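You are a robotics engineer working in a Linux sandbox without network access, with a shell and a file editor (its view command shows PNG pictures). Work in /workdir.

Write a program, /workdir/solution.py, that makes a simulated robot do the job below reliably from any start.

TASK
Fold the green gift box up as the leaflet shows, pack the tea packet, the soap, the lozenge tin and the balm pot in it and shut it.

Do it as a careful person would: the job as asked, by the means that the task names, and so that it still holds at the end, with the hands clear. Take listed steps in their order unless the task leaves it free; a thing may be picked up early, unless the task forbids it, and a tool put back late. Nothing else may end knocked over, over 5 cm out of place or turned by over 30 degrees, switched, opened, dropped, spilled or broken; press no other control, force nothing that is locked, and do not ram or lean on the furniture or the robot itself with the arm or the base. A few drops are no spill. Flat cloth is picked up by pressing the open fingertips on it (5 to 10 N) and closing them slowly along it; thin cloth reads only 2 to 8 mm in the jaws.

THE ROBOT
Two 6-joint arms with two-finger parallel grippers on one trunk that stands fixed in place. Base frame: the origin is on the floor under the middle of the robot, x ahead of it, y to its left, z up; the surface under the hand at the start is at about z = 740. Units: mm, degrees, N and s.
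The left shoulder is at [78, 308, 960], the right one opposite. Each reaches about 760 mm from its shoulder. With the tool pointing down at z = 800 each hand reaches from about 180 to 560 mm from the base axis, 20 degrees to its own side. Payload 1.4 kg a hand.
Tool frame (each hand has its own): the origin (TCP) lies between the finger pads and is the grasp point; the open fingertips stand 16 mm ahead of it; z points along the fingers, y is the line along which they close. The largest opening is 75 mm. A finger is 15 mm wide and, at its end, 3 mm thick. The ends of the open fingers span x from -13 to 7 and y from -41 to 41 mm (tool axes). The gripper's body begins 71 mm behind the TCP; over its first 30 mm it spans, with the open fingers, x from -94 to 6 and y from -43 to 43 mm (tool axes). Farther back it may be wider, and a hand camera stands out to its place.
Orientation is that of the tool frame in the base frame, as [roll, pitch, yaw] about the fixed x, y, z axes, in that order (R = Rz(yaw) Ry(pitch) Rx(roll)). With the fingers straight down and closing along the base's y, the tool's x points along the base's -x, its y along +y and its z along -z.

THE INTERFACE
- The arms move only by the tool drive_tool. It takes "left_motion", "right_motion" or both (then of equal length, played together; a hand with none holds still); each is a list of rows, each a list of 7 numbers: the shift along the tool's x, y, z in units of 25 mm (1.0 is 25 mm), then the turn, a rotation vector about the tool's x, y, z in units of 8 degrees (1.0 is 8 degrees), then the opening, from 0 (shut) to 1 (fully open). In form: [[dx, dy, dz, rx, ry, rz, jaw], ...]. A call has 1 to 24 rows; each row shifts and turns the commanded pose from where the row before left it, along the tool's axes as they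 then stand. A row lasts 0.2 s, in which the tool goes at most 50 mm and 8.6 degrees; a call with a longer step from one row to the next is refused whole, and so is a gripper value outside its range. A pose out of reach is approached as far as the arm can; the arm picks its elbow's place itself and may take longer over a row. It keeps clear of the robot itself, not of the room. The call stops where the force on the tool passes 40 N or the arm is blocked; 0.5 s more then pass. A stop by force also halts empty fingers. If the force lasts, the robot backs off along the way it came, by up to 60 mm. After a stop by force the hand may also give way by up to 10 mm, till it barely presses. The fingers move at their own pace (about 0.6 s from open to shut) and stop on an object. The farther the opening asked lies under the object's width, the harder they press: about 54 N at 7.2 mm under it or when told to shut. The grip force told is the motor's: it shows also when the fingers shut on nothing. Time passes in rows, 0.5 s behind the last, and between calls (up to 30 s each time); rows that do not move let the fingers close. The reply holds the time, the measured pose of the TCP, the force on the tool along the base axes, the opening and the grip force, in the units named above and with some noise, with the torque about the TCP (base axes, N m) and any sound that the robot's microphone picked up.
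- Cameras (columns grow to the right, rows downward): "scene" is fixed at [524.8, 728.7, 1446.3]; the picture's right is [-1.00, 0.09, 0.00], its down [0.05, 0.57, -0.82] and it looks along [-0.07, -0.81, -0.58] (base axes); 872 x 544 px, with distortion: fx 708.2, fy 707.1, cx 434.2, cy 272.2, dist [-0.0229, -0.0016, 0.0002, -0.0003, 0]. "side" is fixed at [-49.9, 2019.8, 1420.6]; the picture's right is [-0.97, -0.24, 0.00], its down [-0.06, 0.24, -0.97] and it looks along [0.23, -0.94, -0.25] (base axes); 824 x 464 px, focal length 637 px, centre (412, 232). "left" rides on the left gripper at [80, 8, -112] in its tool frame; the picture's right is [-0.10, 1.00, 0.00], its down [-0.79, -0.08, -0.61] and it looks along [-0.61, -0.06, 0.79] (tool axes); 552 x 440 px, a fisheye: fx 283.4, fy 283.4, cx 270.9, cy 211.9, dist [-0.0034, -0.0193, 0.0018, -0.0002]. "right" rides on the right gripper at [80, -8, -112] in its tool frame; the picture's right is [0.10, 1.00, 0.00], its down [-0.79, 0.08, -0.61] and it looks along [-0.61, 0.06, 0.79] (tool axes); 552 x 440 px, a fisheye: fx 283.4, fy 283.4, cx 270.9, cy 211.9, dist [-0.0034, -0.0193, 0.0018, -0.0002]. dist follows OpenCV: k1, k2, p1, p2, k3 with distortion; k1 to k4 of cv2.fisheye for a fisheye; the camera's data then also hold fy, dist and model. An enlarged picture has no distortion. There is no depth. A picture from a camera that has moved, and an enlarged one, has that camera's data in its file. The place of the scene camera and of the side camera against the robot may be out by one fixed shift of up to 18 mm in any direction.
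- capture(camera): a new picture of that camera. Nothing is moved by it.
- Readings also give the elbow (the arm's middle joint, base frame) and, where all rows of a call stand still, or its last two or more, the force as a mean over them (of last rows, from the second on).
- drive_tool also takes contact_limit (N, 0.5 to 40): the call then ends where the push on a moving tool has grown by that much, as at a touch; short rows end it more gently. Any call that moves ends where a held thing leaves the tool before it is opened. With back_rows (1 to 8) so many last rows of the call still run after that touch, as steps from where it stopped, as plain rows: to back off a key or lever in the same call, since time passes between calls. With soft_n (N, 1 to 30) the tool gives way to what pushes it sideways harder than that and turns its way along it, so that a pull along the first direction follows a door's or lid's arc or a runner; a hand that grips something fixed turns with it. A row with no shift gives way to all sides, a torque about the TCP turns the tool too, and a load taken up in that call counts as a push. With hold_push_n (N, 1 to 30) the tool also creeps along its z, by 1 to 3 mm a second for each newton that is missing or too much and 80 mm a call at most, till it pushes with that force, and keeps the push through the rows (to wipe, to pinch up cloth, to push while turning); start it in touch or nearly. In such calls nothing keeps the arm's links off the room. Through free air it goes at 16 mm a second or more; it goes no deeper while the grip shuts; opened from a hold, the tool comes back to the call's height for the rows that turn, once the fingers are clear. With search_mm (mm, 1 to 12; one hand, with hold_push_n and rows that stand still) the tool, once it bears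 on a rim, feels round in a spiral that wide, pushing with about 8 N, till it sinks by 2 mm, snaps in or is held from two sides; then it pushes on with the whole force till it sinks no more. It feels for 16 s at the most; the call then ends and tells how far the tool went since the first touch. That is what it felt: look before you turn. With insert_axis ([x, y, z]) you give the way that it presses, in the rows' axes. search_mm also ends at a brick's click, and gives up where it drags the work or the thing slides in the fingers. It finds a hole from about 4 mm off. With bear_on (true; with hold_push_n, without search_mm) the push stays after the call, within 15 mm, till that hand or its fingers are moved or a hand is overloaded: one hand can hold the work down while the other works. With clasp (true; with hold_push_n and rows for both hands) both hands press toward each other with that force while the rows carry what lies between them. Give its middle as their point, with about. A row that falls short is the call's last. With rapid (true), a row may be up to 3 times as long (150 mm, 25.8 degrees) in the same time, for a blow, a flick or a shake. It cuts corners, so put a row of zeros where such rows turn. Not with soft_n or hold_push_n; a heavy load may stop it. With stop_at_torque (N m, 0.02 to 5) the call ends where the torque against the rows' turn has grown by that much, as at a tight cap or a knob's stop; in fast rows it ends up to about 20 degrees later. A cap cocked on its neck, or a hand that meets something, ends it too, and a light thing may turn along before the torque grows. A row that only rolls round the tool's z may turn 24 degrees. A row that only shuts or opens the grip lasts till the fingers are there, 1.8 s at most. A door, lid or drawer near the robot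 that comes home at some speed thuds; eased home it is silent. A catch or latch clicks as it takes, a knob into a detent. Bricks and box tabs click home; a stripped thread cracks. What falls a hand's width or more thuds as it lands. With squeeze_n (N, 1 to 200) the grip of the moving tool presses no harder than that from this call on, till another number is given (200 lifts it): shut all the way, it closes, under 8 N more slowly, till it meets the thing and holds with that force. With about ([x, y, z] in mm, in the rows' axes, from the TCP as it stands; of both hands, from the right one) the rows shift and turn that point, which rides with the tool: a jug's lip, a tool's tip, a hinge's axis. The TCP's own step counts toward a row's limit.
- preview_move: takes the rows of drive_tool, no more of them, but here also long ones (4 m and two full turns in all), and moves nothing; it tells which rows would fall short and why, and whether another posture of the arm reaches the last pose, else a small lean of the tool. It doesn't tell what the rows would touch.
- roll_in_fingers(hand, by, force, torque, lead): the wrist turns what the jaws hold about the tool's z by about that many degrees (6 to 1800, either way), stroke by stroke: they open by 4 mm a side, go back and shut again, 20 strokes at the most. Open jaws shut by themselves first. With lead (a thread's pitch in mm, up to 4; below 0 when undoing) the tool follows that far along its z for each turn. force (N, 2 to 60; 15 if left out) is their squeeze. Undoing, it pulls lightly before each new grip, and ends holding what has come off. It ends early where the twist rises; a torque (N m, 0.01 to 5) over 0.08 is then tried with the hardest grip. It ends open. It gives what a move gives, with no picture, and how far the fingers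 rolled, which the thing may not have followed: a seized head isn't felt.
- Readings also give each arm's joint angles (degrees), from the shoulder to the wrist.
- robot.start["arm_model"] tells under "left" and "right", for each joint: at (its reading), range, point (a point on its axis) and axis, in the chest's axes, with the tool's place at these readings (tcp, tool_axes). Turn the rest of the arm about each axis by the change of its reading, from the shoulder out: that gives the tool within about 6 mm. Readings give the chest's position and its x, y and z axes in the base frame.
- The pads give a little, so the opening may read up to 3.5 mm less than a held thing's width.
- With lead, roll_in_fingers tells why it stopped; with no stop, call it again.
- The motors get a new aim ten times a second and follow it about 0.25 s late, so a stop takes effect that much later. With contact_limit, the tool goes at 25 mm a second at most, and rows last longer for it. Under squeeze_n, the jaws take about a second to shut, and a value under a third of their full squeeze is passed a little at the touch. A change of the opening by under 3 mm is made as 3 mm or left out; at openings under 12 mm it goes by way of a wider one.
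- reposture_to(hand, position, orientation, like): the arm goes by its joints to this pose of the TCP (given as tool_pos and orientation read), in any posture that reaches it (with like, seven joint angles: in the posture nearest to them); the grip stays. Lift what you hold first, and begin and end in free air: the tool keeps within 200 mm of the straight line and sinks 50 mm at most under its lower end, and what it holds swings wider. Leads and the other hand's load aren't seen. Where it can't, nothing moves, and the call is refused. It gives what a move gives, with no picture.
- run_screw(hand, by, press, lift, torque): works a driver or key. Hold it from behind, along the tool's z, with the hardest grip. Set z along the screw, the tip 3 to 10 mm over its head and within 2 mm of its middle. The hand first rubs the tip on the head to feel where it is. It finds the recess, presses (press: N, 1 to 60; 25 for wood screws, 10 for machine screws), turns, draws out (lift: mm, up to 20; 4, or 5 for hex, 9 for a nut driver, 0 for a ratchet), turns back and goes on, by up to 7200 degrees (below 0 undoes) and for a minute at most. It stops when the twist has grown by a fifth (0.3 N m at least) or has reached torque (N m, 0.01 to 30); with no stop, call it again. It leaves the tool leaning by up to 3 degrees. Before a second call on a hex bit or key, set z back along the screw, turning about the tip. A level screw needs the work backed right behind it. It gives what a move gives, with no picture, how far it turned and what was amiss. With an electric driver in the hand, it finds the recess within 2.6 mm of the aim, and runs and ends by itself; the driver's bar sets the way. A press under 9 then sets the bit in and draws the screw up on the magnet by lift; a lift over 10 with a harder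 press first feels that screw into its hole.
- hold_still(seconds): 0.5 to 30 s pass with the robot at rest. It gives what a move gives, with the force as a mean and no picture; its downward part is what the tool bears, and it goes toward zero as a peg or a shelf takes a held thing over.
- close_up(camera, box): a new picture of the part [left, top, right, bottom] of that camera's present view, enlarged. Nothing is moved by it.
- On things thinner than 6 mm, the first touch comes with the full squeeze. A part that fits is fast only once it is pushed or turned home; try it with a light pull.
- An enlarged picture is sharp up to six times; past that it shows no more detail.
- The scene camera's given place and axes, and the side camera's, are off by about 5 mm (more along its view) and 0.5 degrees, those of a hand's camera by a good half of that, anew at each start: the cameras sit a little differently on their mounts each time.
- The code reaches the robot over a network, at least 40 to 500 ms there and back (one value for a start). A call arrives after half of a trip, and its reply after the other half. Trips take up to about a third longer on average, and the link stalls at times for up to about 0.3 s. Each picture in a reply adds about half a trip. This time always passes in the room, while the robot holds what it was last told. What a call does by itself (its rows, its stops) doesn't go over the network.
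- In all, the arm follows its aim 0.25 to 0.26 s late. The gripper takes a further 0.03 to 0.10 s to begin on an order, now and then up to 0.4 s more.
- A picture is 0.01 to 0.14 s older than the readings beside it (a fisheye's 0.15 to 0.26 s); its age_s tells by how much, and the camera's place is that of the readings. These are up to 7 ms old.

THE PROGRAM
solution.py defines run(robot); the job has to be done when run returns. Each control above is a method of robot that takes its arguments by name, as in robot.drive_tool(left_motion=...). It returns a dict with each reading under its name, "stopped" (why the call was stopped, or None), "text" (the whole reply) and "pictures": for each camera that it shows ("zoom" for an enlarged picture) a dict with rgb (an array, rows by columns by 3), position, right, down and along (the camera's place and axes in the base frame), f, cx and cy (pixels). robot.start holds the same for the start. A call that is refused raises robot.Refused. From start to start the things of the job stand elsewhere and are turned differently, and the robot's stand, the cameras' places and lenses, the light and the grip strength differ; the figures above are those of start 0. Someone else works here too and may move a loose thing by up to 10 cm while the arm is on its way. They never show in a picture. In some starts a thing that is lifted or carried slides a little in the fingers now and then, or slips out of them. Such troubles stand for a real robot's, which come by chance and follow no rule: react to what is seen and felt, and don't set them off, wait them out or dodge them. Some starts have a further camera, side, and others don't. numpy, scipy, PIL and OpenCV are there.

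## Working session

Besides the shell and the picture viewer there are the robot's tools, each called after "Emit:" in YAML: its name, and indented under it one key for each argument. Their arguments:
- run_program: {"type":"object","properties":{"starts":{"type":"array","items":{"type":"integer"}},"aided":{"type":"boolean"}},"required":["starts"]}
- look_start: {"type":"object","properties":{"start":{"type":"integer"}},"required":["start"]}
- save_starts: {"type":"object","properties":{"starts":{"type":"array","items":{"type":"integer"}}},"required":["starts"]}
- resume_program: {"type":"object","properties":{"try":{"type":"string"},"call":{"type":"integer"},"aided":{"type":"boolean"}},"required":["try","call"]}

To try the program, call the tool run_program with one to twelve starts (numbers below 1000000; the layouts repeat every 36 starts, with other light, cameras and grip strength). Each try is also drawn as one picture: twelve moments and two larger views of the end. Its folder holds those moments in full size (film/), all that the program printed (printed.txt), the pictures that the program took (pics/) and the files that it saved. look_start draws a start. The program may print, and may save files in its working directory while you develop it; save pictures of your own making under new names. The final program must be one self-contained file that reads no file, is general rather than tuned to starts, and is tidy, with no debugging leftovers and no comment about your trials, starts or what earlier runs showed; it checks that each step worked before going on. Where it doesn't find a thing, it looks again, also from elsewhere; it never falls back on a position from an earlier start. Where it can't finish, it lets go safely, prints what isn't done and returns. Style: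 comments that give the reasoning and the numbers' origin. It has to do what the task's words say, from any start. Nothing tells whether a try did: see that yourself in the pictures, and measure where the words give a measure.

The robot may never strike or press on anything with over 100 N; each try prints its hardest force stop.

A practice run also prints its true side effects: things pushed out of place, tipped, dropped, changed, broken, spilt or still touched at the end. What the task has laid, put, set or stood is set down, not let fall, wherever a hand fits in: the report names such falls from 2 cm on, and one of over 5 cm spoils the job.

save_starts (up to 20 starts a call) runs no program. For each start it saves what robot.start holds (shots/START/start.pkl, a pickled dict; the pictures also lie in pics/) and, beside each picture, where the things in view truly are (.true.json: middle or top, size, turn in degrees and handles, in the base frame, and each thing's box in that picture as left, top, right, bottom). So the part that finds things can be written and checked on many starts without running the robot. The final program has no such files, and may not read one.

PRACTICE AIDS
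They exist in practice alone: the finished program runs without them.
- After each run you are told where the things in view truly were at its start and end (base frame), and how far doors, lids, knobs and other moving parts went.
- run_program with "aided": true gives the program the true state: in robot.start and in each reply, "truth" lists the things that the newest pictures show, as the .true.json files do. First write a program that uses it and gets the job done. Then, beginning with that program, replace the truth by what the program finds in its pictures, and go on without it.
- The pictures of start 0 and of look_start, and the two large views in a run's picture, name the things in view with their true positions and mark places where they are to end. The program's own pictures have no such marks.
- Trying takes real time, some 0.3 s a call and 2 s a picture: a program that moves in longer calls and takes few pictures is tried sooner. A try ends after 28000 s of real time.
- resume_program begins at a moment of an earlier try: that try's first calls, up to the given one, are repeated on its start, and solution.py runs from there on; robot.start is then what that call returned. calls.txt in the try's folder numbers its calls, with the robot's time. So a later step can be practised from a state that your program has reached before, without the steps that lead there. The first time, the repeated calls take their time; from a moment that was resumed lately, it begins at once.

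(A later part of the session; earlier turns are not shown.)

```bash
cd /workdir && cat src/f_fold.py src/g_job.py
```

```text
# --------------------------------------------------------------------------
# Folding
# --------------------------------------------------------------------------

def set_after(peak):
    """The angle that a crease keeps of the largest one it had: about half, and 0.6 if held there."""
    return max(0.0, 0.53 * (peak - 4))


def astride(fold, side):
    """Makes way points with one fingertip `foot` mm inside a crease and the other beyond it."""
    panel = PANELS[fold]
    # The fingers are wedges of 37 degrees: set upright, they pass between the front ears.
    aside = turn((0, -18 * ("front" in lineage(fold)), 0), TIP)

    def way(foot, tilt, width, press=0.0):
        standing = stand(panel.hinge + HALF * UP - foot * panel.out, panel.out, tilt, width, side, press)
        return standing._replace(pose=standing.pose @ aside)

    return way


# Which way the tool's y points where it matters: clear of the ears, and of the tuck.
SIDES = {"front": [1], "top": [1], "inner": [1], "right wing": [1], "left wing": [-1]}
# The tray's folds once the tabs are home, as measured on the folded box.
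TRAY = {"front": 89.6, "top": 84, "inner": 96, "right side": 89.3, "left side": 89.3,
        "right front ear": 90, "left front ear": 90}


class Folder(Bench):
    """The ways of folding the card. Each ends with a look at what it has done."""

    def flap(self, fold):
        """A flap's length, and its angle to the table."""
        panel = PANELS[fold]
        if fold == "inner":
            return 47.5, self.box.angle("top") + self.box.angle("inner")
        if fold == "front":   # the finger meets the far crease of the wall's top
            return 53.0, self.box.angle("front") + 4
        return ((panel.outline - panel.hinge[:2]) @ panel.out[:2]).max(), self.box.angle(fold)

    def straddle(self, fold, foot, tilt):
        """Get the box to where the right hand can tilt astride a crease; gives its way maker."""
        ways = [astride(fold, side) for side in SIDES.get(fold, (1, -1))]
        return self.arrange({way: {self.right: [lifted(way(foot, 0, WIDE), 70), way(foot, 0, WIDE, 20),
                                                way(foot, tilt, 50, 20)]} for way in ways})

    def see_flap(self, fold, angle, doubt):
        """Look at a flap that has been worked on; what hangs on it may have been bent too."""
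        self.box.expect_place()
        for other in FOLDS:
            if fold in lineage(other):
                self.box.expect(other, doubt=8)
        self.box.expect(fold, angle, doubt)
        self.look(self.right, scene=True)

    def pinch(self, fold, most, outer=40, spin=2, squeeze=9):
        """Turn a flap up, to `most` degrees, between a finger on its parent and one behind its edge.

        A low flap only comes up a little and slips off, but keeps a part of
        that, so each pinch gets a better hold than the one before.
        """
        arm, press = self.right, 18.0   # twice the squeeze, so that the inner fingertip stays put
        way = self.straddle(fold, 25, 32)
        length, start = self.flap(fold)
        edge = length * max(0, cos(start))
        low = start < 10   # then the outer fingertip has to bear on the table to catch the edge
        first = -2.5 if low else 2
        foot = min(WIDE - edge - (6 if low else 3), 0.85 * length)
        wide = way(foot if low else min(foot, WIDE - edge - 15), first, WIDE)
        self.hover(arm, wide)
        self.land(arm, lifted(wide, 6))
        landed = way(foot, first, WIDE, press)
        landed = landed._replace(at=pad(-np.sign(landed.at[1]), outer)) if low else landed
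        self.play(arm, lifted(landed, 4), *bearing(landed, press), speed=10)
        width, jaw = foot + edge, foot + edge - 32
        self.play(arm, way(foot, first, width, press)._replace(jaw=jaw, at=landed.at), squeeze_n=squeeze)
        # While the edge sticks to the pad, tilting the hand about the inner fingertip
        # turns the flap. Once it leads the hand by 50 degrees it slides, and the jaws shut.
        ways, tilt, lead = [way(foot, 4, width, press)._replace(jaw=jaw)], 4, start
        while tilt < 40 and (lead < 56 or tilt < 24):
            if not arm.reaches(placed(self.box.pose, way(foot, tilt + 4, width, press))):
                break
            tilt += 4
            lead = asin(min(0.95, sin(start - first) + foot * (sin(tilt) - sin(first)) / length))
            width = min(width, foot * cos(tilt) + length * cos(lead))
            ways.append(way(foot, tilt, width - 4, press)._replace(jaw=jaw))
        self.play(arm, *ways, spin=spin)
        peak = tilt + lead
        if lead > 46 or (lead > 30 and arm.width < jaw + 2):
            # The card and the pads' give take 5 mm of the opening.
            least = np.clip(foot * cos(tilt) + length * cos(most - tilt) + 5, 9, max(9, arm.width))
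            self.play(arm, *(way(foot, tilt, w, press) for w in np.linspace(arm.width, least, 8)[1:]), squeeze_n=20)
            peak = tilt + acos((arm.width - 5 - foot * cos(tilt)) / length)
        opening = np.linspace(arm.width, WIDE, int((WIDE - arm.width) / 15) + 2)
        self.play(arm, *(way(foot, tilt, w, 6) for w in opening), way(foot, tilt, WIDE),
                  lifted(way(foot - 8, tilt, WIDE), 15), lifted(way(20, tilt / 2, WIDE), length + 15),
                  lifted(way(foot, 0, WIDE), length + 50))
        kept = (start + set_after(peak)) / 2
        if fold == "inner":   # the stiffer crease next to it takes a sixth
            self.box.expect("top", kept / 6, 4)
            kept *= 5 / 6
        self.see_flap(fold, kept, 8 + abs(set_after(peak) - start) / 4)

    def flatten(self, fold, tilt):
        """Lay a half raised flap over onto its parent, so that it springs back to upright.

        The hand's `tilt` sets how low the outer fingertip holds it.
        """
        arm = self.right
        length, start = self.flap(fold)
        foot = length + 7
        way = self.straddle(fold, foot, 26)
        wide = way(min(foot, WIDE - length * cos(start) - 15), 6, WIDE)
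        self.hover(arm, wide)
        self.land(arm, lifted(wide, 6))
        self.play(arm, lifted(way(foot, 8, WIDE), 4), *bearing(way(foot, 8, WIDE), 18), speed=10)
        self.play(arm, *(way(foot, 24, width, 18) for width in range(62, 19, -6)), squeeze_n=25)
        if tilt < 24:
            self.play(arm, way(foot, tilt, 22, 18), way(foot, tilt, 22, 18)._replace(at=TIP))
        self.rig.wait(4)
        self.play(arm, way(foot, 24, 20, 10), *(way(foot, 24, width, 8) for width in range(30, 76, 9)),
                  way(foot, 16, WIDE), lifted(way(40, 12, WIDE), 20), lifted(way(40, 0, WIDE), length + 50))
        self.see_flap(fold, 90, 8)

    def fold_ear(self, fold, hold, release):
        """Take an ear by its faces and roll the wrist about its upright crease.

        It is held at 165 degrees for `hold` seconds, and let go at `release`
        degrees, since bending it back any farther would undo the crease.
        """
        box, panel = self.box, PANELS[fold]
        inward = -np.sign(panel.hinge[0]) * X
        corner = -86.3 * inward + panel.hinge[1] * Y
        up = -down(inward, 90 - np.clip(box.angle(panel.parent), 87, 90))
        axis = up * np.cross(panel.out, inward)[2]
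        length, start = self.flap(fold)
        # The wrist's range leaves one way round for each ear: the fingers' broad
        # side points to the tip of a right ear, and to the crease of a left one.
        ahead, radius, height = (-panel.out, 30, 22) if fold.startswith("right") else (panel.out, length - 4, 28)
        flat = hand(corner + height * up + radius * panel.out, np.cross(ahead, up), -up)

        def way(angle, jaw=0.0, press=0.0):
            # Pressing down through the ear keeps the box from turning along.
            pose = turn(axis * angle, corner) @ flat
            return Way(pose, jaw, -press * UP, apply(inv(pose), corner - panel.out * max(0, angle) * 0.3))

        keys = [lifted(way(start), 60), way(80), way(165, 0, 14)]
        arm = self.arrange({arm: {arm: keys} for arm in (self.right, self.left)})
        self.park(self.other(arm))
        self.hover(arm, way(start))
        start = box.angle(fold)
        self.land(arm, way(start, 40))
        self.play(arm, way(start), squeeze_n=40)
        self.play(arm, *(way(angle, 0, 6 + angle / 20) for angle in np.linspace(start, 165, 14)))
        self.rig.wait(hold)
        self.play(arm, *(way(angle, 0, (angle - 70) / 8) for angle in np.linspace(150, release, 4)),
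                  way(release), way(release, 30), way(release, 30),
                  lifted(way(release, 30), 45), lifted(way(release, WIDE), 80))
        box.expect_place(doubt=15)
        box.expect(panel.parent)
        box.expect(fold, 80, 20)
        self.look(arm, scene=True)
        self.park(self.left)

    def crease_top(self):
        """Crease the wall's top, which is too narrow to yield before the inner wall does.

        The fingertips clamp the 6 mm strip right at the table, like a folding brake, and tip it.
        """
        arm, press = self.right, 22.0
        way = self.straddle("top", 10, 40)
        self.hover(arm, way(18, 2, WIDE))
        self.land(arm, lifted(way(18, 2, WIDE), 6))
        self.play(arm, *bearing(way(18, 2, WIDE), press), speed=10)
        self.play(arm, way(18, 10, 50, press), way(18, 10, 30, press), squeeze_n=200)
        for _ in range(3):
            self.play(arm, way(18, 0, 24, press), way(8, 0, 12, press), way(1, 0, 2, press)._replace(jaw=0), speed=6)
            upright = arm.width < 2.5   # only the card's thickness is left between the pads
            self.play(arm, way(1, 15 if upright else 40, 2, 14)._replace(jaw=0))
            self.play(arm, way(4, 15, 14), lifted(way(18, 0, 34), 3))
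            if upright:
                break
            self.play(arm, *bearing(way(18, 0, 34), press), speed=10)
        self.play(arm, way(18, 0, 34), lifted(way(15, 0, 60), 90), lifted(way(15, 0, WIDE), 100))
        self.box.expect("inner", 40)
        self.see_flap("top", 50, 8)

    def roll_front(self):
        """Stand the front wall up and roll the inner wall over the ears, with the left hand.

        One fingertip follows the wall's outside while the other leads the inner
        wall over and down; the right hand holds the base meanwhile.
        """
        left, right, box = self.left, self.right, self.box
        start = box.angle("front")

        def ways(aside):
            def way(front, radius, lean, width, force=(0, 0), off=2.0):
                at = pad(1, width)
                point = PANELS["front"].hinge + 10 * X - radius * down(Y, 90 - front) + off * down(Y, -front)
                # Leaning sideways gives the reach that is lost as the hand comes upright.
                tilt = aside * max(0, 1 - lean / 30)
                pose = hand(point, -down(Y, lean + 90), down(Y, lean) * cos(tilt) - X * sin(tilt), at)
                return Way(pose, width, (0, *force), at)

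            return [way(start, 85, 52, 52, off=9), way(start, 37, 52, 52, off=9), way(start + 5, 37, 52, 45),
                    way(70, 37, 42, 45, (2, 0)), way(90, 37, 30, 45, (4, 0)), way(90, 37, 0, 42, (4, -2)),
                    way(90, 26, 0, 31, (2, -4)), way(90, 17, 0, 19, (1, -4)), way(90, 15, 0, 8, (0, -2)),
                    way(90, 15, 0, 8)._replace(jaw=0),
                    way(90, 15, 0, 30, off=12), way(90, 70, 0, 50, off=22), way(70, 130, 20, WIDE, off=22)]

        pin = stand(np.array([18, 30, HALF]), -Y, 30, 14, 1, 16)
        aside = self.arrange({aside: {left: ways(aside), right: [pin]} for aside in (30, 40)})
        first, *rest = ways(aside)
        self.go(right, placed(box.pose, lifted(pin, 8)))
        self.play(right, *bearing(pin, 16))
        box.expect_place(doubt=4)
        self.hover(left, first)
        self.land(left, first)
        for way in rest:   # the pause after each lets the soft arm catch up
            self.play(left, way, speed=12, squeeze_n=30)
        self.play(right, lifted(pin, 0), lifted(pin, 60))
        self.park(right)
        box.expect_place()
        box.watch_creases("front", "top")
        for fold, angle in TRAY.items():   # anywhere between as it was and as it should be
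            box.expect(fold, (box.angle(fold) + angle) / 2, 4 + abs(box.angle(fold) - angle) / 2)
        self.look(left, scene=True)
        self.park(left)

    def press_tabs(self):
        """Press on the wall's top, which takes about 20 N to click the tabs into their slots."""
        arm = self.right
        end = np.array([-2.5, 0, 14.8])   # the middle of the fingers' ends, which slope by 12 degrees
        ways = {side: Way(hand((0, -72, WALL + 2), side * X, -UP, end) @ turn((0, 12, 0), end), 3, -24 * UP, end)
                for side in (1, -1)}
        way = ways[self.arrange({side: {arm: [lifted(way, 40), way]} for side, way in ways.items()})]
        self.hover(arm, way)
        self.land(arm, lifted(way, 8))
        self.play(arm, *bearing(way, 24))
        self.play(arm, lifted(way, 0), lifted(way._replace(jaw=WIDE), 60))
        self.box.expect_place(doubt=4)
        self.look(arm, scene=True)

    def crease_back(self):
        """Break the crease of the back wall by tipping the empty tray over it.

        Otherwise a push on the lid would bend only the lid's own crease.
        """
        arm, hinge = self.right, PANELS["back"].hinge
        first = hand((0, -72.6, 24), -Y, down(-X, 33))

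        def way(angle, jaw=0.0):
            pose = turn(-X * angle, hinge) @ first
            return Way(pose, jaw, -1.5 * sin(angle) * UP, apply(inv(pose), hinge))

        self.arrange({"back": {arm: [lifted(way(0), 60), way(0), way(40), way(78)]}})
        self.hover(arm, way(0))
        self.land(arm, way(0, 45))
        self.play(arm, way(0), squeeze_n=30)
        tipping = [way(angle) for angle in np.linspace(0, 78, 12)]
        self.play(arm, *tipping)
        self.rig.wait(8)
        self.play(arm, *tipping[::-1], way(0), way(0, 45), way(0, 45), lifted(way(0, 45), 50), lifted(way(0, WIDE), 90))
        self.box.expect_place(doubt=10)
        self.box.expect("back", 32, 10)   # the lid's weight takes a few degrees
        self.box.expect("lid")
        self.look(arm, scene=True)

    def shut_lid(self):
        """Wipe the back wall and the lid over with the right hand; the left leads the tuck in."""
        left, right, box = self.left, self.right, self.box

        def finger(y, z, lean, push=0.0):
            return Way(hand((0, y, z), -Y, down(Y, lean)), 3, push * Y)

        def wiper(back, lid, radius=62, push=0.0, pull=0.0, off=0.0):
            # One fingertip is on the lid, `radius` from its crease; the other trails
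            # it to the middle of the back wall and holds that upright.
            angles = [{"back": back, "lid": lid}.get(fold, 0) for fold in FOLDS]
            pose = panel_poses(np.eye(4), angles)[NAMES.index("lid")]
            point = apply(pose, PANELS["lid"].hinge + (0, radius, -2 - off))
            span = (0, 77, 32) - point
            lean = min(50, heading(span[1], -span[2]) % 360)
            width = np.clip(min(np.linalg.norm(span), (point[2] - 30) / sin(lean)), 3, WIDE)
            at = pad(1, width)
            tool = hand(point, down(-Y, lean + 90), down(-Y, lean) * cos(25) - X * sin(25), at)
            return Way(tool, width, pose[:3, 2] * push - pull * Y, at)

        back, lid = box.angle("back"), box.angle("lid")
        keys = [(back, lid, 120, 0, 0, 20), (back + 5, lid, 120, 0.3, 0, 0), (85, lid, 95, 1, 0, 0),
                (90, max(25, lid), 65, 1.6, 0, 0), (90, max(52, lid), 62, 1.8, 0, 0), (90, 66, 62, 1.8, 0.5, 0)]
        behind, fence = wiper(back, lid, 185, off=20), finger(-80, 25, 45)
        # The side of the finger pushes the tuck level over the front wall.
        leading = [finger(y, z, 20, push) for y, z, push in (
            (-108, 72, 0), (-101, 71, 0), (-94, 70, 0.2), (-88, 68, 0.5), (-82, 66, 1), (-76, 63, 1.5),
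            (-70, 62, 2), (-65, 61, 2.5), (-60, 61, 3))]
        self.arrange({"lid": {right: [behind, wiper(90, 90), *(wiper(*key) for key in keys)],
                              left: [fence, leading[-1]]}})
        self.park(left)
        self.go(right, placed(box.pose, behind))
        self.land(right, wiper(*keys[0]))
        self.hover(left, finger(-95, 25, 45))
        self.play(left, finger(-90, 50, 45))
        self.land(left, fence)   # it keeps the box from sliding away
        for a, b in zip(keys, keys[1:]):
            self.play(right, *(wiper(*key) for key in np.linspace(a, b, 5)[1:]), speed=12)
        self.play(left, finger(-120, 35, 45), finger(-115, 72, 20))
        self.rig.settle(left)
        for lefts, rights in (
                (leading, [wiper(90, 68, 62, 1.8, pull) for pull in np.linspace(0.5, 2, 9)]),
                ([finger(-62, 56, 20, 3)], [wiper(90, lid, 62, lid / 4 - 15, 2) for lid in np.linspace(68, 82, 6)]),
                ([finger(-70, 56, 20, 1), finger(-95, 60, 20)], [wiper(90, 85, 62, 5, 1.5)])):
            self.rig.move_both({left: [placed(box.pose, way) for way in lefts],
                                right: [placed(box.pose, way) for way in rights]}, speed=8)
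        self.play(right, wiper(90, 90, 62, 6, 1.5), wiper(90, 90, 62, 10, 1.5), speed=8)
        self.rig.wait(15)   # the creases settle, and then the tuck's friction holds the lid
        free = wiper(90, 90)._replace(pose=shift(0, 10, 8) @ wiper(90, 90).pose)
        self.play(right, wiper(90, 90), free, lifted(free, 90))
        self.play(left, finger(-110, 130, 30)._replace(jaw=WIDE))
        box.watch_creases("back", "lid", "right side", "left side")
        box.expect_place(doubt=10)
        for fold in ("back", "lid", "tuck", "right wing", "left wing"):
            box.expect(fold, 90)
        self.park(right)
        self.look(left, scene=True)


# --------------------------------------------------------------------------
# Packing, and the whole job
# --------------------------------------------------------------------------

def grip(good, tilt):
    """The open hand across a thing's width, in the thing's axes, 4 mm above its foot."""
    return Way(hand((-5, 0, 4), Y, down(X, tilt)), good.size[1] + 20)


def place_of(good, yaw=0):
    return shift(*good.place, HALF) @ turn(UP * yaw)


class Job(Folder):
    def pick_turn(self, good, arm, tilt):
        """The best way round to take a thing as it lies, and the slack that leaves."""
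        length, width, _ = good.size
        feet = np.array([self.lying[good.name] @ turn(UP * yaw) for yaw in range(0, 360, 180 if length > width else 15)])
        way = grip(good, tilt)
        slack = np.minimum(arm.slack(feet @ way.pose), arm.slack(feet @ lifted(way, 65).pose))
        best = (np.minimum(slack, 25) - np.abs(arm.posture(feet @ way.pose)[:, 5]) / 20).argmax()
        return feet[best], slack[best]

    def packing_plans(self, good):
        """The hands, tilts and turns with which a thing can be both taken and put in."""
        # Past 30 degrees the hand's camera would come down on the box's side.
        slacks = {(arm, tilt): self.pick_turn(good, arm, tilt)[1]
                  for tilt in (15, 22, 8, 30) for arm in (self.right, self.left)}
        least = min(8, max(slacks.values()))
        return {(arm, tilt, yaw): {arm: [lifted(placed(place_of(good, yaw), grip(good, tilt)), height)
                                         for height in (0, 65)]}
                for (arm, tilt), slack in slacks.items() if slack >= least for yaw in (0, 180)}

    def see_good(self, good, arm, near, reach):
        """A thing's pose from a hand's picture and the scene camera's, or None."""
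        around = near + np.array(corners(*[(-reach - 40, reach + 40)] * 2, [0]))
        return find_good([self.box.capture(arm), self.box.close_up(around)], good, near, reach)

    def pack(self, good):
        """Take a thing from where it lies and set it down at its place in the box."""
        rig, box, width = self.rig, self.box, good.size[1]
        if good.name not in self.lying:
            self.locate(good)
        waiting = [good] + [other for other in GOODS if other is not good and other.name in self.lying]
        arm, tilt, yaw = self.arrange(*map(self.packing_plans, waiting))
        way = grip(good, tilt)
        self.park(self.other(arm))
        foot = self.pick_turn(good, arm, tilt)[0]
        self.go(arm, lifted(placed(foot, way._replace(jaw=WIDE)), 65))
        seen = self.see_good(good, arm, foot[:3, 3], 30)
        if seen is None:
            del self.lying[good.name]
            raise Setback(f"the {good.name} is not where it was")
        self.lying[good.name] = seen
        foot, slack = self.pick_turn(good, arm, tilt)
        if slack < -5:
            raise Setback(f"the {good.name} lies otherwise than it seemed")

        del self.lying[good.name]   # from here on it has to be searched for if anything goes wrong
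        take = placed(foot, way)
        rig.move(arm, *rig.route(arm, lifted(take, 25), take.pose[2, 3] + 45), speed=25)
        rig.settle(arm)
        rig.move(arm, take, speed=10)
        held = way._replace(jaw=0)
        rig.move(arm, placed(foot, held), squeeze_n=good.squeeze)
        if not width - 6 < arm.width < width + 4:
            raise Setback(f"the fingers missed the {good.name}")

        put = placed(box.pose @ place_of(good, yaw), held)
        over = lifted(put, WALL + 14)
        rig.move(arm, *rig.route(arm, over, over.pose[2, 3]), speed=25, holding=True)
        rig.settle(arm, holding=True)
        box.look(arm)
        put = placed(box.pose @ place_of(good, yaw), held)
        rig.move(arm, lifted(put, WALL + 10), lifted(put, 24), speed=12, holding=True)
        rig.settle(arm, holding=True)
        rig.move(arm, put, put._replace(force=-2 * UP), speed=6, holding=True)
        # The fingers open only 4 mm a side, to stay clear of the walls and the other goods.
        free = Way(arm.pose, width + 8)
        rig.move(arm, free, free, free, lifted(free, WALL), speed=15)
        rig.move(arm, lifted(free._replace(jaw=WIDE), 90))
        box.expect_place(doubt=3)
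        self.look(arm)
        seen = self.see_good(good, arm, self.at(*good.place, HALF), 30)
        if seen is not None:
            inside = inv(box.pose) @ seen
            if fits_place(good, inside):
                self.packed[good.name] = inside
            else:
                self.lying[good.name] = seen

    def raise_flap(self, fold, least, tilt):
        """Bring a side or a wing to stand by itself at `least` degrees."""
        def action():
            if self.box.angle(fold) < 50:
                self.pinch(fold, 135)
            else:
                self.flatten(fold, tilt)

        self.achieve(lambda: self.box.angle(fold) >= least, action, 12)

    def lift_flap(self, fold, least):
        """Bring a flap to `least` degrees and not far beyond."""
        self.achieve(lambda: self.flap(fold)[1] >= least,
                     lambda: self.pinch(fold, 2 * max(least + 3, self.flap(fold)[1] + 10)), 12)

    def fold_sides(self):
        # The flat ears keep a side from being laid over any farther than gives 85 degrees.
        for fold in ("right side", "left side"):
            self.raise_flap(fold, 79, 24)

    def fold_ears(self, ends=("front", "back")):
        # A front ear has to end in the slit of the double wall; a back ear that
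        # stands out would jam the back wall.
        for end in ends:
            least, hold, release = (76, 2, 92) if end == "front" else (84, 12, 106)
            for fold in (f"right {end} ear", f"left {end} ear"):
                self.achieve(lambda: self.box.angle(fold) >= least, lambda: self.fold_ear(fold, hold, release), 5)

    def fold_front(self):
        box = self.box
        if box.locked:
            return
        if box.angle("front") < 10:
            self.lift_flap("inner", 50)
            self.achieve(lambda: box.angle("top") >= 40, self.crease_top, 4)
        self.lift_flap("front", 42)
        self.achieve(lambda: box.angle("front") > 80, self.roll_front, 4)
        self.achieve(lambda: self.rig.clicks >= 2, self.press_tabs, 3)
        for fold, angle in TRAY.items():
            box.expect(fold, angle, 0.3)
        box.locked.update(TRAY)

    def fold_lid_flaps(self):
        # The wings have to lean in to miss the sides. The tuck is left springy:
        # pressing on the front wall from inside, it is what keeps the lid shut.
        for fold in ("right wing", "left wing"):
            self.raise_flap(fold, 90, 4)
        self.lift_flap("tuck", 50)
        self.fold_ears(["back"])
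        self.achieve(lambda: self.box.angle("back") >= 24, self.crease_back, 3)

    def pack_goods(self):
        for good in GOODS:
            self.achieve(lambda: good.name in self.packed, lambda: self.pack(good), 6)

    def shut(self):
        self.achieve(lambda: self.box.angle("back") > 84 and self.box.angle("back") + self.box.angle("lid") > 176,
                     self.shut_lid, 4)
        self.park(self.left)

    def steps(self):
        return [("find the blank and the goods", self.survey),
                ("fold the sides up", self.fold_sides),
                ("fold the ears in", self.fold_ears),
                ("fold the front wall and lock its tabs", self.fold_front),
                ("fold the lid's flaps", self.fold_lid_flaps),
                ("pack the goods", self.pack_goods),
                ("shut the box", self.shut)]


def fits_place(good, pose):
    """Whether a thing (box's axes) leaves room for the others and for the lid's flaps."""
    outline = apply(pose, good_outline(good)[0])[:, :2]
    return (np.abs(outline - good.place) < np.divide(good.size[:2], 2) + (9, 7)).all()
```

```bash
cd /workdir && cat src/z_dev.py src/full.py src/mk src/lg src/mos.py src/off.py src/y_draw.py; ls runs | tail -20
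```

```text
import pickle,base64,zlib,traceback,time
np.set_printoptions(precision=1,suppress=True,linewidth=200)
LOG=open('log.txt','w')
def log(*a): print(*a,file=LOG); LOG.flush()
class Proxy:
    def __init__(s,robot,n=0): s.robot=robot; s.start=robot.start; s.truth=robot.start.get('truth'); s.n=n; s.t=0; s.stops=''
    def __getattr__(s,name):
        if name=='Refused': return s.robot.Refused
        def call(**kw):
            s.n+=1; r=getattr(s.robot,name)(**kw); s.truth=r.get('truth',s.truth); s.t=r.get('t',s.t)
            if name=='drive_tool':
                odd=[l[:150] for l in r['text'].split('\n') if not l.startswith(('t:','left_','right_','chest','left joints','right joints','stops so far'))]
                if odd: log(s.n,' NOTE',*odd)
            return r
        return call
def fmt(a): return ' '.join(f'{SHORT[f]}:{v:.0f}' for f,v in a.items() if abs(v)>1.5)
LAST={}
def changed(a):
    d={f:v for f,v in a.items() if abs(v-LAST.get(f,0))>1.4}; LAST.update(d); return ' '.join(f'{SHORT[f]}:{v:.0f}' for f,v in d.items())
def truth_text():
    t=JOB.rig.robot.truth
    if not t: return ''
    b=true_box(t); tl=[x['tilt'] for x in t if x['name']=='green gift box']
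    return '| '+(' '.join(f'{v:.0f}' for v in b)+(f' tilt{tl[0]}' if tl[0]>1 else '') if b is not None else '')+' '+changed(true_angles(t))
def snapshot(name,pts=None):
    p=JOB.box.close_up(JOB.box.outline() if pts is None else pts); cv2.imwrite(f's{JOB.rig.robot.n:04d}_{name.split()[0]}.jpg',np.uint8(p.rgb[:,:,::-1]))
def note(tag,snap=False,arm=None):
    arms=arm if isinstance(arm,tuple) else (arm or JOB.right,)
    if snap and SNAPS: snapshot(tag,apply(arms[0].pose,TIP)+np.array(corners((-70,70),(-70,70),(-10,70))))
    elif TRUTH: JOB.rig.robot.close_up(camera='scene',box=near_box(apply(arms[0].pose,TIP)))
    out=[]
    for a in arms:
        tip=abs(a.way.at[2]-16)<.1; at=pad(np.sign(round(a.way.at[1],1)),a.width) if tip else TIP; B=inv(JOB.box.pose); i=lambda v:','.join(f'{x:.0f}' for x in v)
        out.append(f'{a.name[0]}[{i(apply(B@a.pose,at))}] lag[{i(apply(B@a.way.pose,a.way.at if tip else TIP)-apply(B@a.pose,at))}] F[{i(B[:3,:3]@a.force)}] w{a.width:.0f}/{a.grip:.0f}')
    log(JOB.rig.robot.n,tag,*out,truth_text())
SNAPS=True; TRUTH=False
def near_box(p):
    w=Picture(JOB.rig.robot.start['pictures']['scene']); JOB.box.place_cameras(w); u,v=w.pixels(p); return [int(u-50),int(v-40),int(u+50),int(v+40)]
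def dump(job):
    r=job.rig.robot; job.rig.robot=None; s=dict(n=r.n,start={k:v for k,v in r.start.items() if k not in('pictures','truth')},clicks=job.rig.clicks,
        cams={k:{**{a:b for a,b in v.items() if a!='rgb'},'shape':v['rgb'].shape} for k,v in r.start['pictures'].items()},
        arms=[a.__dict__|{'way':tuple(a.way)} for a in job.rig.arms],box={k:v for k,v in job.box.__dict__.items() if k not in('rig','latest')},
        job={k:v for k,v in job.__dict__.items() if k not in('rig','left','right','box')}); job.rig.robot=r
    return pickle.dumps(s)
def pack_pictures(pictures): return [({k:v for k,v in p.data.items() if k!='rgb'},cv2.imencode('.jpg',np.uint8(p.rgb),[cv2.IMWRITE_JPEG_QUALITY,96,cv2.IMWRITE_JPEG_SAMPLING_FACTOR,cv2.IMWRITE_JPEG_SAMPLING_FACTOR_444])[1],p.arm and p.arm.name) for p in pictures]
_learn=Tracker.learn
def learn(self,pictures):
    st=dump(JOB); s0=self.state.copy(); ok=_learn(self,pictures); r=JOB.rig.robot
    pickle.dump((st,pack_pictures(pictures),r.truth),open(f'k{r.n:04d}.pk','wb'))
    err=''
    if r.truth:
        b=true_box(r.truth); ta=true_angles(r.truth); d={f:self.angle(f)-v for f,v in ta.items() if abs(self.angle(f)-v)>(10 if f in('top','inner') else 4.5)}
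        if d: err+=' ERR '+fmt(d)
        if b is not None and (np.hypot(*(self.state[:2]-b[:2]))>18 or abs(wrap(self.state[2]-b[2]))>3): err+=f' PLACE {b}'
    log(r.n,' look',''.join(p.arm.name[0] if p.arm else 's' for p in pictures),'' if ok else 'FAILED','%d/%d'%self.agreement,' '.join(f'{v:.0f}' for v in self.state[:3]%[1e9,-1e9,360]),err,'#',fmt({f:self.angle(f) for f in FOLDS}))
    return ok
Tracker.learn=learn
_find_good=find_good
def find_good(pictures,good,centre,reach,*a):
    p=_find_good(pictures,good,centre,reach,*a); r=JOB.rig.robot; t={t['name']:t for t in r.truth or []}.get(good.name); e=''
    pickle.dump((dump(JOB),pack_pictures(pictures),r.truth,good.name,centre,reach),open(f'g{r.n:04d}{good.name[0]}.pk','wb'))
    if t and p is not None:
        d=p[:2,3]-t['centre'][:2]; y=wrap(heading(*p[:2,0])-t['yaw'],180)*(good.size[0]!=46); e=f'{d} {y:.0f}'+' ERR'*int(np.hypot(*d)>16 or abs(y)>8)
    log(r.n,' look',good.name,reach,find_good.shares,'FAILED' if p is None else e); return p
def traced(cls,name):
    f=getattr(cls,name)
    def g(self,*a):
        n=self.rig.robot.n; open(f'ck_{n}.pk','wb').write(dump(JOB)); tag=name+''.join(' '+(SHORT.get(x,x) if isinstance(x,str) else x.name if isinstance(x,Good) else '%d,%d,%d'%(*x[:2,3],heading(*x[:2,0])%360)) for x in a[:1])
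        try: r=f(self,*a)
        except Trouble as e: log(n,tag,'!!',str(e)[:110]); raise
        log(n,tag,truth_text() or '~ '+changed({f:self.box.angle(f) for f in FOLDS})); return r
    setattr(cls,name,g)
for _n in 'slide carry pinch flatten fold_ear crease_top roll_front press_tabs crease_back shut_lid pack'.split(): traced(Job,_n)
def run(robot):
    global JOB
    if CHECK:
        s=pickle.loads(zlib.decompress(base64.b64decode(CHECK))); JOB=restore(s,Proxy(robot,s['n']))
    else: JOB=Job(Proxy(robot))
    t0=time.time()
    try: script(JOB)
    except Trouble as e: log('TROUBLE',e)
    except Exception: log(traceback.format_exc())
    log('end',JOB.rig.robot.n,JOB.rig.robot.t,'real',round(time.time()-t0))
VERBOSE=SPLIT=False; SNAP_AT=()
_play=Bench.play
def play(self,arm,*ways,**o):
    import sys
    f=sys._getframe(1); tag=f'{f.f_code.co_name[:5]}{f.f_lineno-f.f_code.co_firstlineno}'
    for part in ([[w] for w in ways] if SPLIT and tag in SPLIT else [ways]):
        _play(self,arm,*part,**o)
        if VERBOSE: note(tag,tag in SNAP_AT,arm)
Bench.play=play
FIRST,LAST_STEP=0,7
def script(j):
    for what,step in j.steps()[FIRST:LAST_STEP]:
        step()
        if step==j.survey: log(j.rig.robot.n,'room',round(heading(*j.table[:2,0])),*np.r_[j.room].astype(int))
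#!/usr/bin/env python3
# mk script.py [run# mark] -> solution.py (dev build)
import sys,glob,base64,zlib,pickle,py_compile
s=''.join(open(f).read() for f in sorted(glob.glob('/workdir/src/[a-z]_*.py')))+open('/workdir/src/'+sys.argv[1]).read()
ck=None
if len(sys.argv)>2:
    m=sys.argv[3]; f=glob.glob(f'/workdir/runs/{sys.argv[2].replace(".","_start")}/'+(f'k{int(m[1:]):04d}.pk' if m[0]=='k' else f'ck_{m}.pk'))[0]; b=open(f,'rb').read(); b=pickle.loads(b)[0] if m[0]=='k' else b; ck=base64.b64encode(zlib.compress(b)).decode(); print('resume',f.split('/')[-2],pickle.loads(b)['n'])
open('/workdir/solution.py','w').write(s+f'\nCHECK={ck!r}\n'); py_compile.compile('/workdir/solution.py',doraise=True)
#!/usr/bin/env python3
# lg [run[.start]] [from [to]] ; A=1 all looks
import sys,glob,os,re
rs=sorted(glob.glob('/workdir/runs/*'),key=lambda d:[int(v) for v in re.findall(r'\d+',d)]); a=sys.argv[1:] or [os.path.basename(rs[-1])[:3]]
lo,hi=(list(map(int,a[1:]))+[0,9999][len(a)-1:])
for d in rs:
    b=os.path.basename(d)
    if not(b==a[0].replace('.','_start') or b[:3]==a[0]): continue
    print('\n==',b,end=''); last=None; seen=set()
    for l in open(d+'/log.txt'):
        l=l.rstrip(); w=l.split()
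        if not w or re.fullmatch(r' +[~^]+',l) or w[0].isdigit() and not lo<=int(w[0])<=hi: continue
        if not os.environ.get('A'):
            if ' look ' in l:
                l=l.split('#')[0]; key=re.sub(r'[-\d./\[\] ]','',l.split('ERR')[-1])
                if not re.search('ERR|FAILED|PLACE',l) or ('FAILED' not in l and key in seen): continue
                seen.add(key)
            if 'left the tool' in l and 'NOTE' in l: continue
            if w[1:2] in(['pinch'],['flatten']) and '!!' not in l:
                m=re.search(r'\b'+w[2]+r':(-?\d+)',l); v=w[1][0]+(m[1] if m else '=')
                print(' '+v if last==w[2] else f'; {w[0]} {w[2]} {v}',end=''); last=w[2]; continue
            if '!!' not in l and w[1:2] in(['slide'],['carry']): print(f'; >{",".join(w[4:7]) if w[3]=="|" else w[2]}',end=''); last=None; continue
            if '!!' not in l: l=re.sub(r'\| \d+ -\d+ \d+','',l)
            print('; '+' '.join(l.split())[:170],end='')
        else: print('\n'+l[:200],end='')
        last=None
    print('\n'+''.join(open(d+'/printed.txt').readlines()[-1:]),end='')
import sys,glob,cv2,numpy as np,os,re
# usage: mos.py [run] pattern... -> /tmp/a.png
a=sys.argv[1:]
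runs=sorted(glob.glob('/workdir/runs/*'),key=lambda d:int(os.path.basename(d).split('_')[0]))
d=runs[-1]
if a and re.fullmatch(r'-?\d+',a[0]):
    k=int(a.pop(0)); d=runs[k] if k<0 else [r for r in runs if int(os.path.basename(r).split('_')[0])==k][0]
cols=int(os.environ.get('C',3)); W=int(os.environ.get('W',1740))//cols; G=float(os.environ.get('G',.75))
fs=[f for p in a for f in sorted(glob.glob(f'{d}/{p}.jpg'))]
ims=[]
for f in fs:
    im=cv2.imread(f); H=int(W*.625); s=min(W/im.shape[1],H/im.shape[0])
    im=cv2.resize(im,None,fx=s,fy=s,interpolation=cv2.INTER_AREA); o=np.zeros((H,W,3),'uint8'); o[:im.shape[0],:im.shape[1]]=(255*(im[:H,:W]/255.)**G)
    cv2.putText(o,os.path.basename(f)[:-4],(4,16),0,.55,(0,255,255),1); ims.append(o)
while len(ims)%cols: ims.append(np.zeros_like(ims[0]))
cv2.imwrite('/tmp/a.png',np.vstack([np.hstack(ims[i:i+cols]) for i in range(0,len(ims),cols)]))
import glob,pickle,os,sys,time,json
for _f in sorted(glob.glob('/workdir/src/[a-y]_*.py')): exec(compile(open(_f).read(),_f,'exec'))
np.set_printoptions(precision=1,suppress=True,linewidth=200)
def load(f):
    k=pickle.load(open(f+'.pkl','rb')); k['cam']['rgb']=cv2.imread(f+'.png')[:,:,::-1].copy(); return k
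class Fake:
    def __init__(s,start): s.start=start
def shot(i):
    st=pickle.load(open(f'/workdir/shots/{i}/start.pkl','rb')); th={}
    for f in glob.glob(f'/workdir/shots/{i}/pics/*.true.json'):
        for t in json.load(open(f))['things']: th.setdefault(t['name'],t)
    return st,list(th.values())
def mosaic(ims,cols=3,W=1700):
    w=W//cols; ims=[cv2.resize(i,(w,int(w*i.shape[0]/i.shape[1])),interpolation=cv2.INTER_AREA) for i in ims]; H=max(i.shape[0] for i in ims)
    ims=[np.pad(i,((0,H-i.shape[0]),(0,0),(0,0))) for i in ims]
    while len(ims)%cols: ims.append(ims[0]*0)
    cv2.imwrite('/tmp/a.png',np.vstack([np.hstack(ims[i:i+cols]) for i in range(0,len(ims),cols)]))
def replay(run,n):
    d=pickle.load(open(glob.glob(f'/workdir/runs/{run.replace(".","_start")}/'+(f'k{int(n):04d}' if str(n).isdigit() else f'g{int(n[:-1]):04d}{n[-1]}')+'.pk')[0],'rb'))
    j=restore(pickle.loads(d[0]),Fake(None))
    return (j,[j.box.prepare({**p,'rgb':cv2.imdecode(e,1)},a and getattr(j,a)) for p,e,a in d[1]],*d[2:])
def plan_view(p):
    x,y=np.meshgrid(np.arange(50,850,2.5),np.arange(300,-700,-2.5)); return np.uint8(p.sample(p.rgb*(.4+.6*p.clear[...,None]).astype('f4'),p.pixels(np.stack([x,y,x*0+TABLE],-1))))[:,:,::-1].copy()
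def overlay(tr, pic, scale=1.5):
    im=cv2.resize(np.uint8(pic.rgb[:,:,::-1]),None,fx=scale,fy=scale,interpolation=cv2.INTER_CUBIC).copy()
    cs,_=cv2.findContours(pic.clear,cv2.RETR_LIST,cv2.CHAIN_APPROX_SIMPLE)
    cv2.drawContours(im,[np.int32(c*scale) for c in cs],-1,(255,128,0),1)
    p,al,_=tr.edges(pic); at,n=pic.edge_pixels(p,al)
    if not hasattr(pic,'distances'): pic.map_edges()
    d,seen=pic.edge_distance(at,n)
    if seen.any():
        off,i,o=pic.steepest_fall(pic.green,at[seen],n[seen],2); ok=(i>5)&(o<.5*i)&(np.abs(off)<1.2)
        for u,k in zip(at[seen],ok): cv2.circle(im,tuple(int(v) for v in (u+.5)*scale),2,(0,255,255) if k else (0,0,255),-1)
    return im
TRUE={'front':'front wall','top':'wall top','inner':'inner wall','back':'back wall','tuck':'lid flap','right wing':'right lid wing','left wing':'left lid wing'}
SHORT={f:(''.join(w[0] for w in f.split()) if ' ' in f else f[:3]) for f in FOLDS}
def true_box(truth):
    th={t['name']:t for t in truth}; b=th.get('green gift box')
    if b is None: return None
    A=[(0,0)];B=[b['centre'][:2]]
    for n,p in [('front wall',(0,-75.6)),('right side',(86.3,0)),('left side',(-86.3,0)),('back wall',(0,75.6))]:
        if 'green gift box '+n in th: A.append(p); B.append(th['green gift box '+n]['pivot'][:2])
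    A=np.array(A,float);B=np.array(B,float); a=A-A.mean(0); bb=B-B.mean(0)
    y0=np.radians(b['yaw']); w=15000
    yaw=np.degrees(np.arctan2((a[:,0]*bb[:,1]-a[:,1]*bb[:,0]).sum()+w*np.sin(y0),(a*bb).sum()+w*np.cos(y0)))
    return np.r_[B.mean(0)-turn(UP*yaw)[:2,:2]@A.mean(0),yaw%360]
def true_angles(truth):
    th={t['name']:t for t in truth}
    return {f:th['green gift box '+TRUE.get(f,f)]['now'] for f in FOLDS if 'green gift box '+TRUE.get(f,f) in th}
def restore(s,robot):
    robot.start={**s['start'],'pictures':{k:{**v,'rgb':np.zeros(v['shape'],'u1')} for k,v in s['cams'].items()}}
    job=Job(robot)
    for a,d in zip(job.rig.arms,s['arms']): a.__dict__.update(d); a.way=Way(*a.way)
    job.box.__dict__.update(s['box']); job.__dict__.update(s['job']); job.rig.clicks=s.get('clicks',0)
    return job
038_start6
039_start6
040_start6
041_start6
042_start6
043_start6
044_start6
045_start6
046_start6
047_start6
048_start6
049_start6
050_start6
051_start0
051_start13
051_start19
051_start26
051_start3
051_start6
052_start13
```

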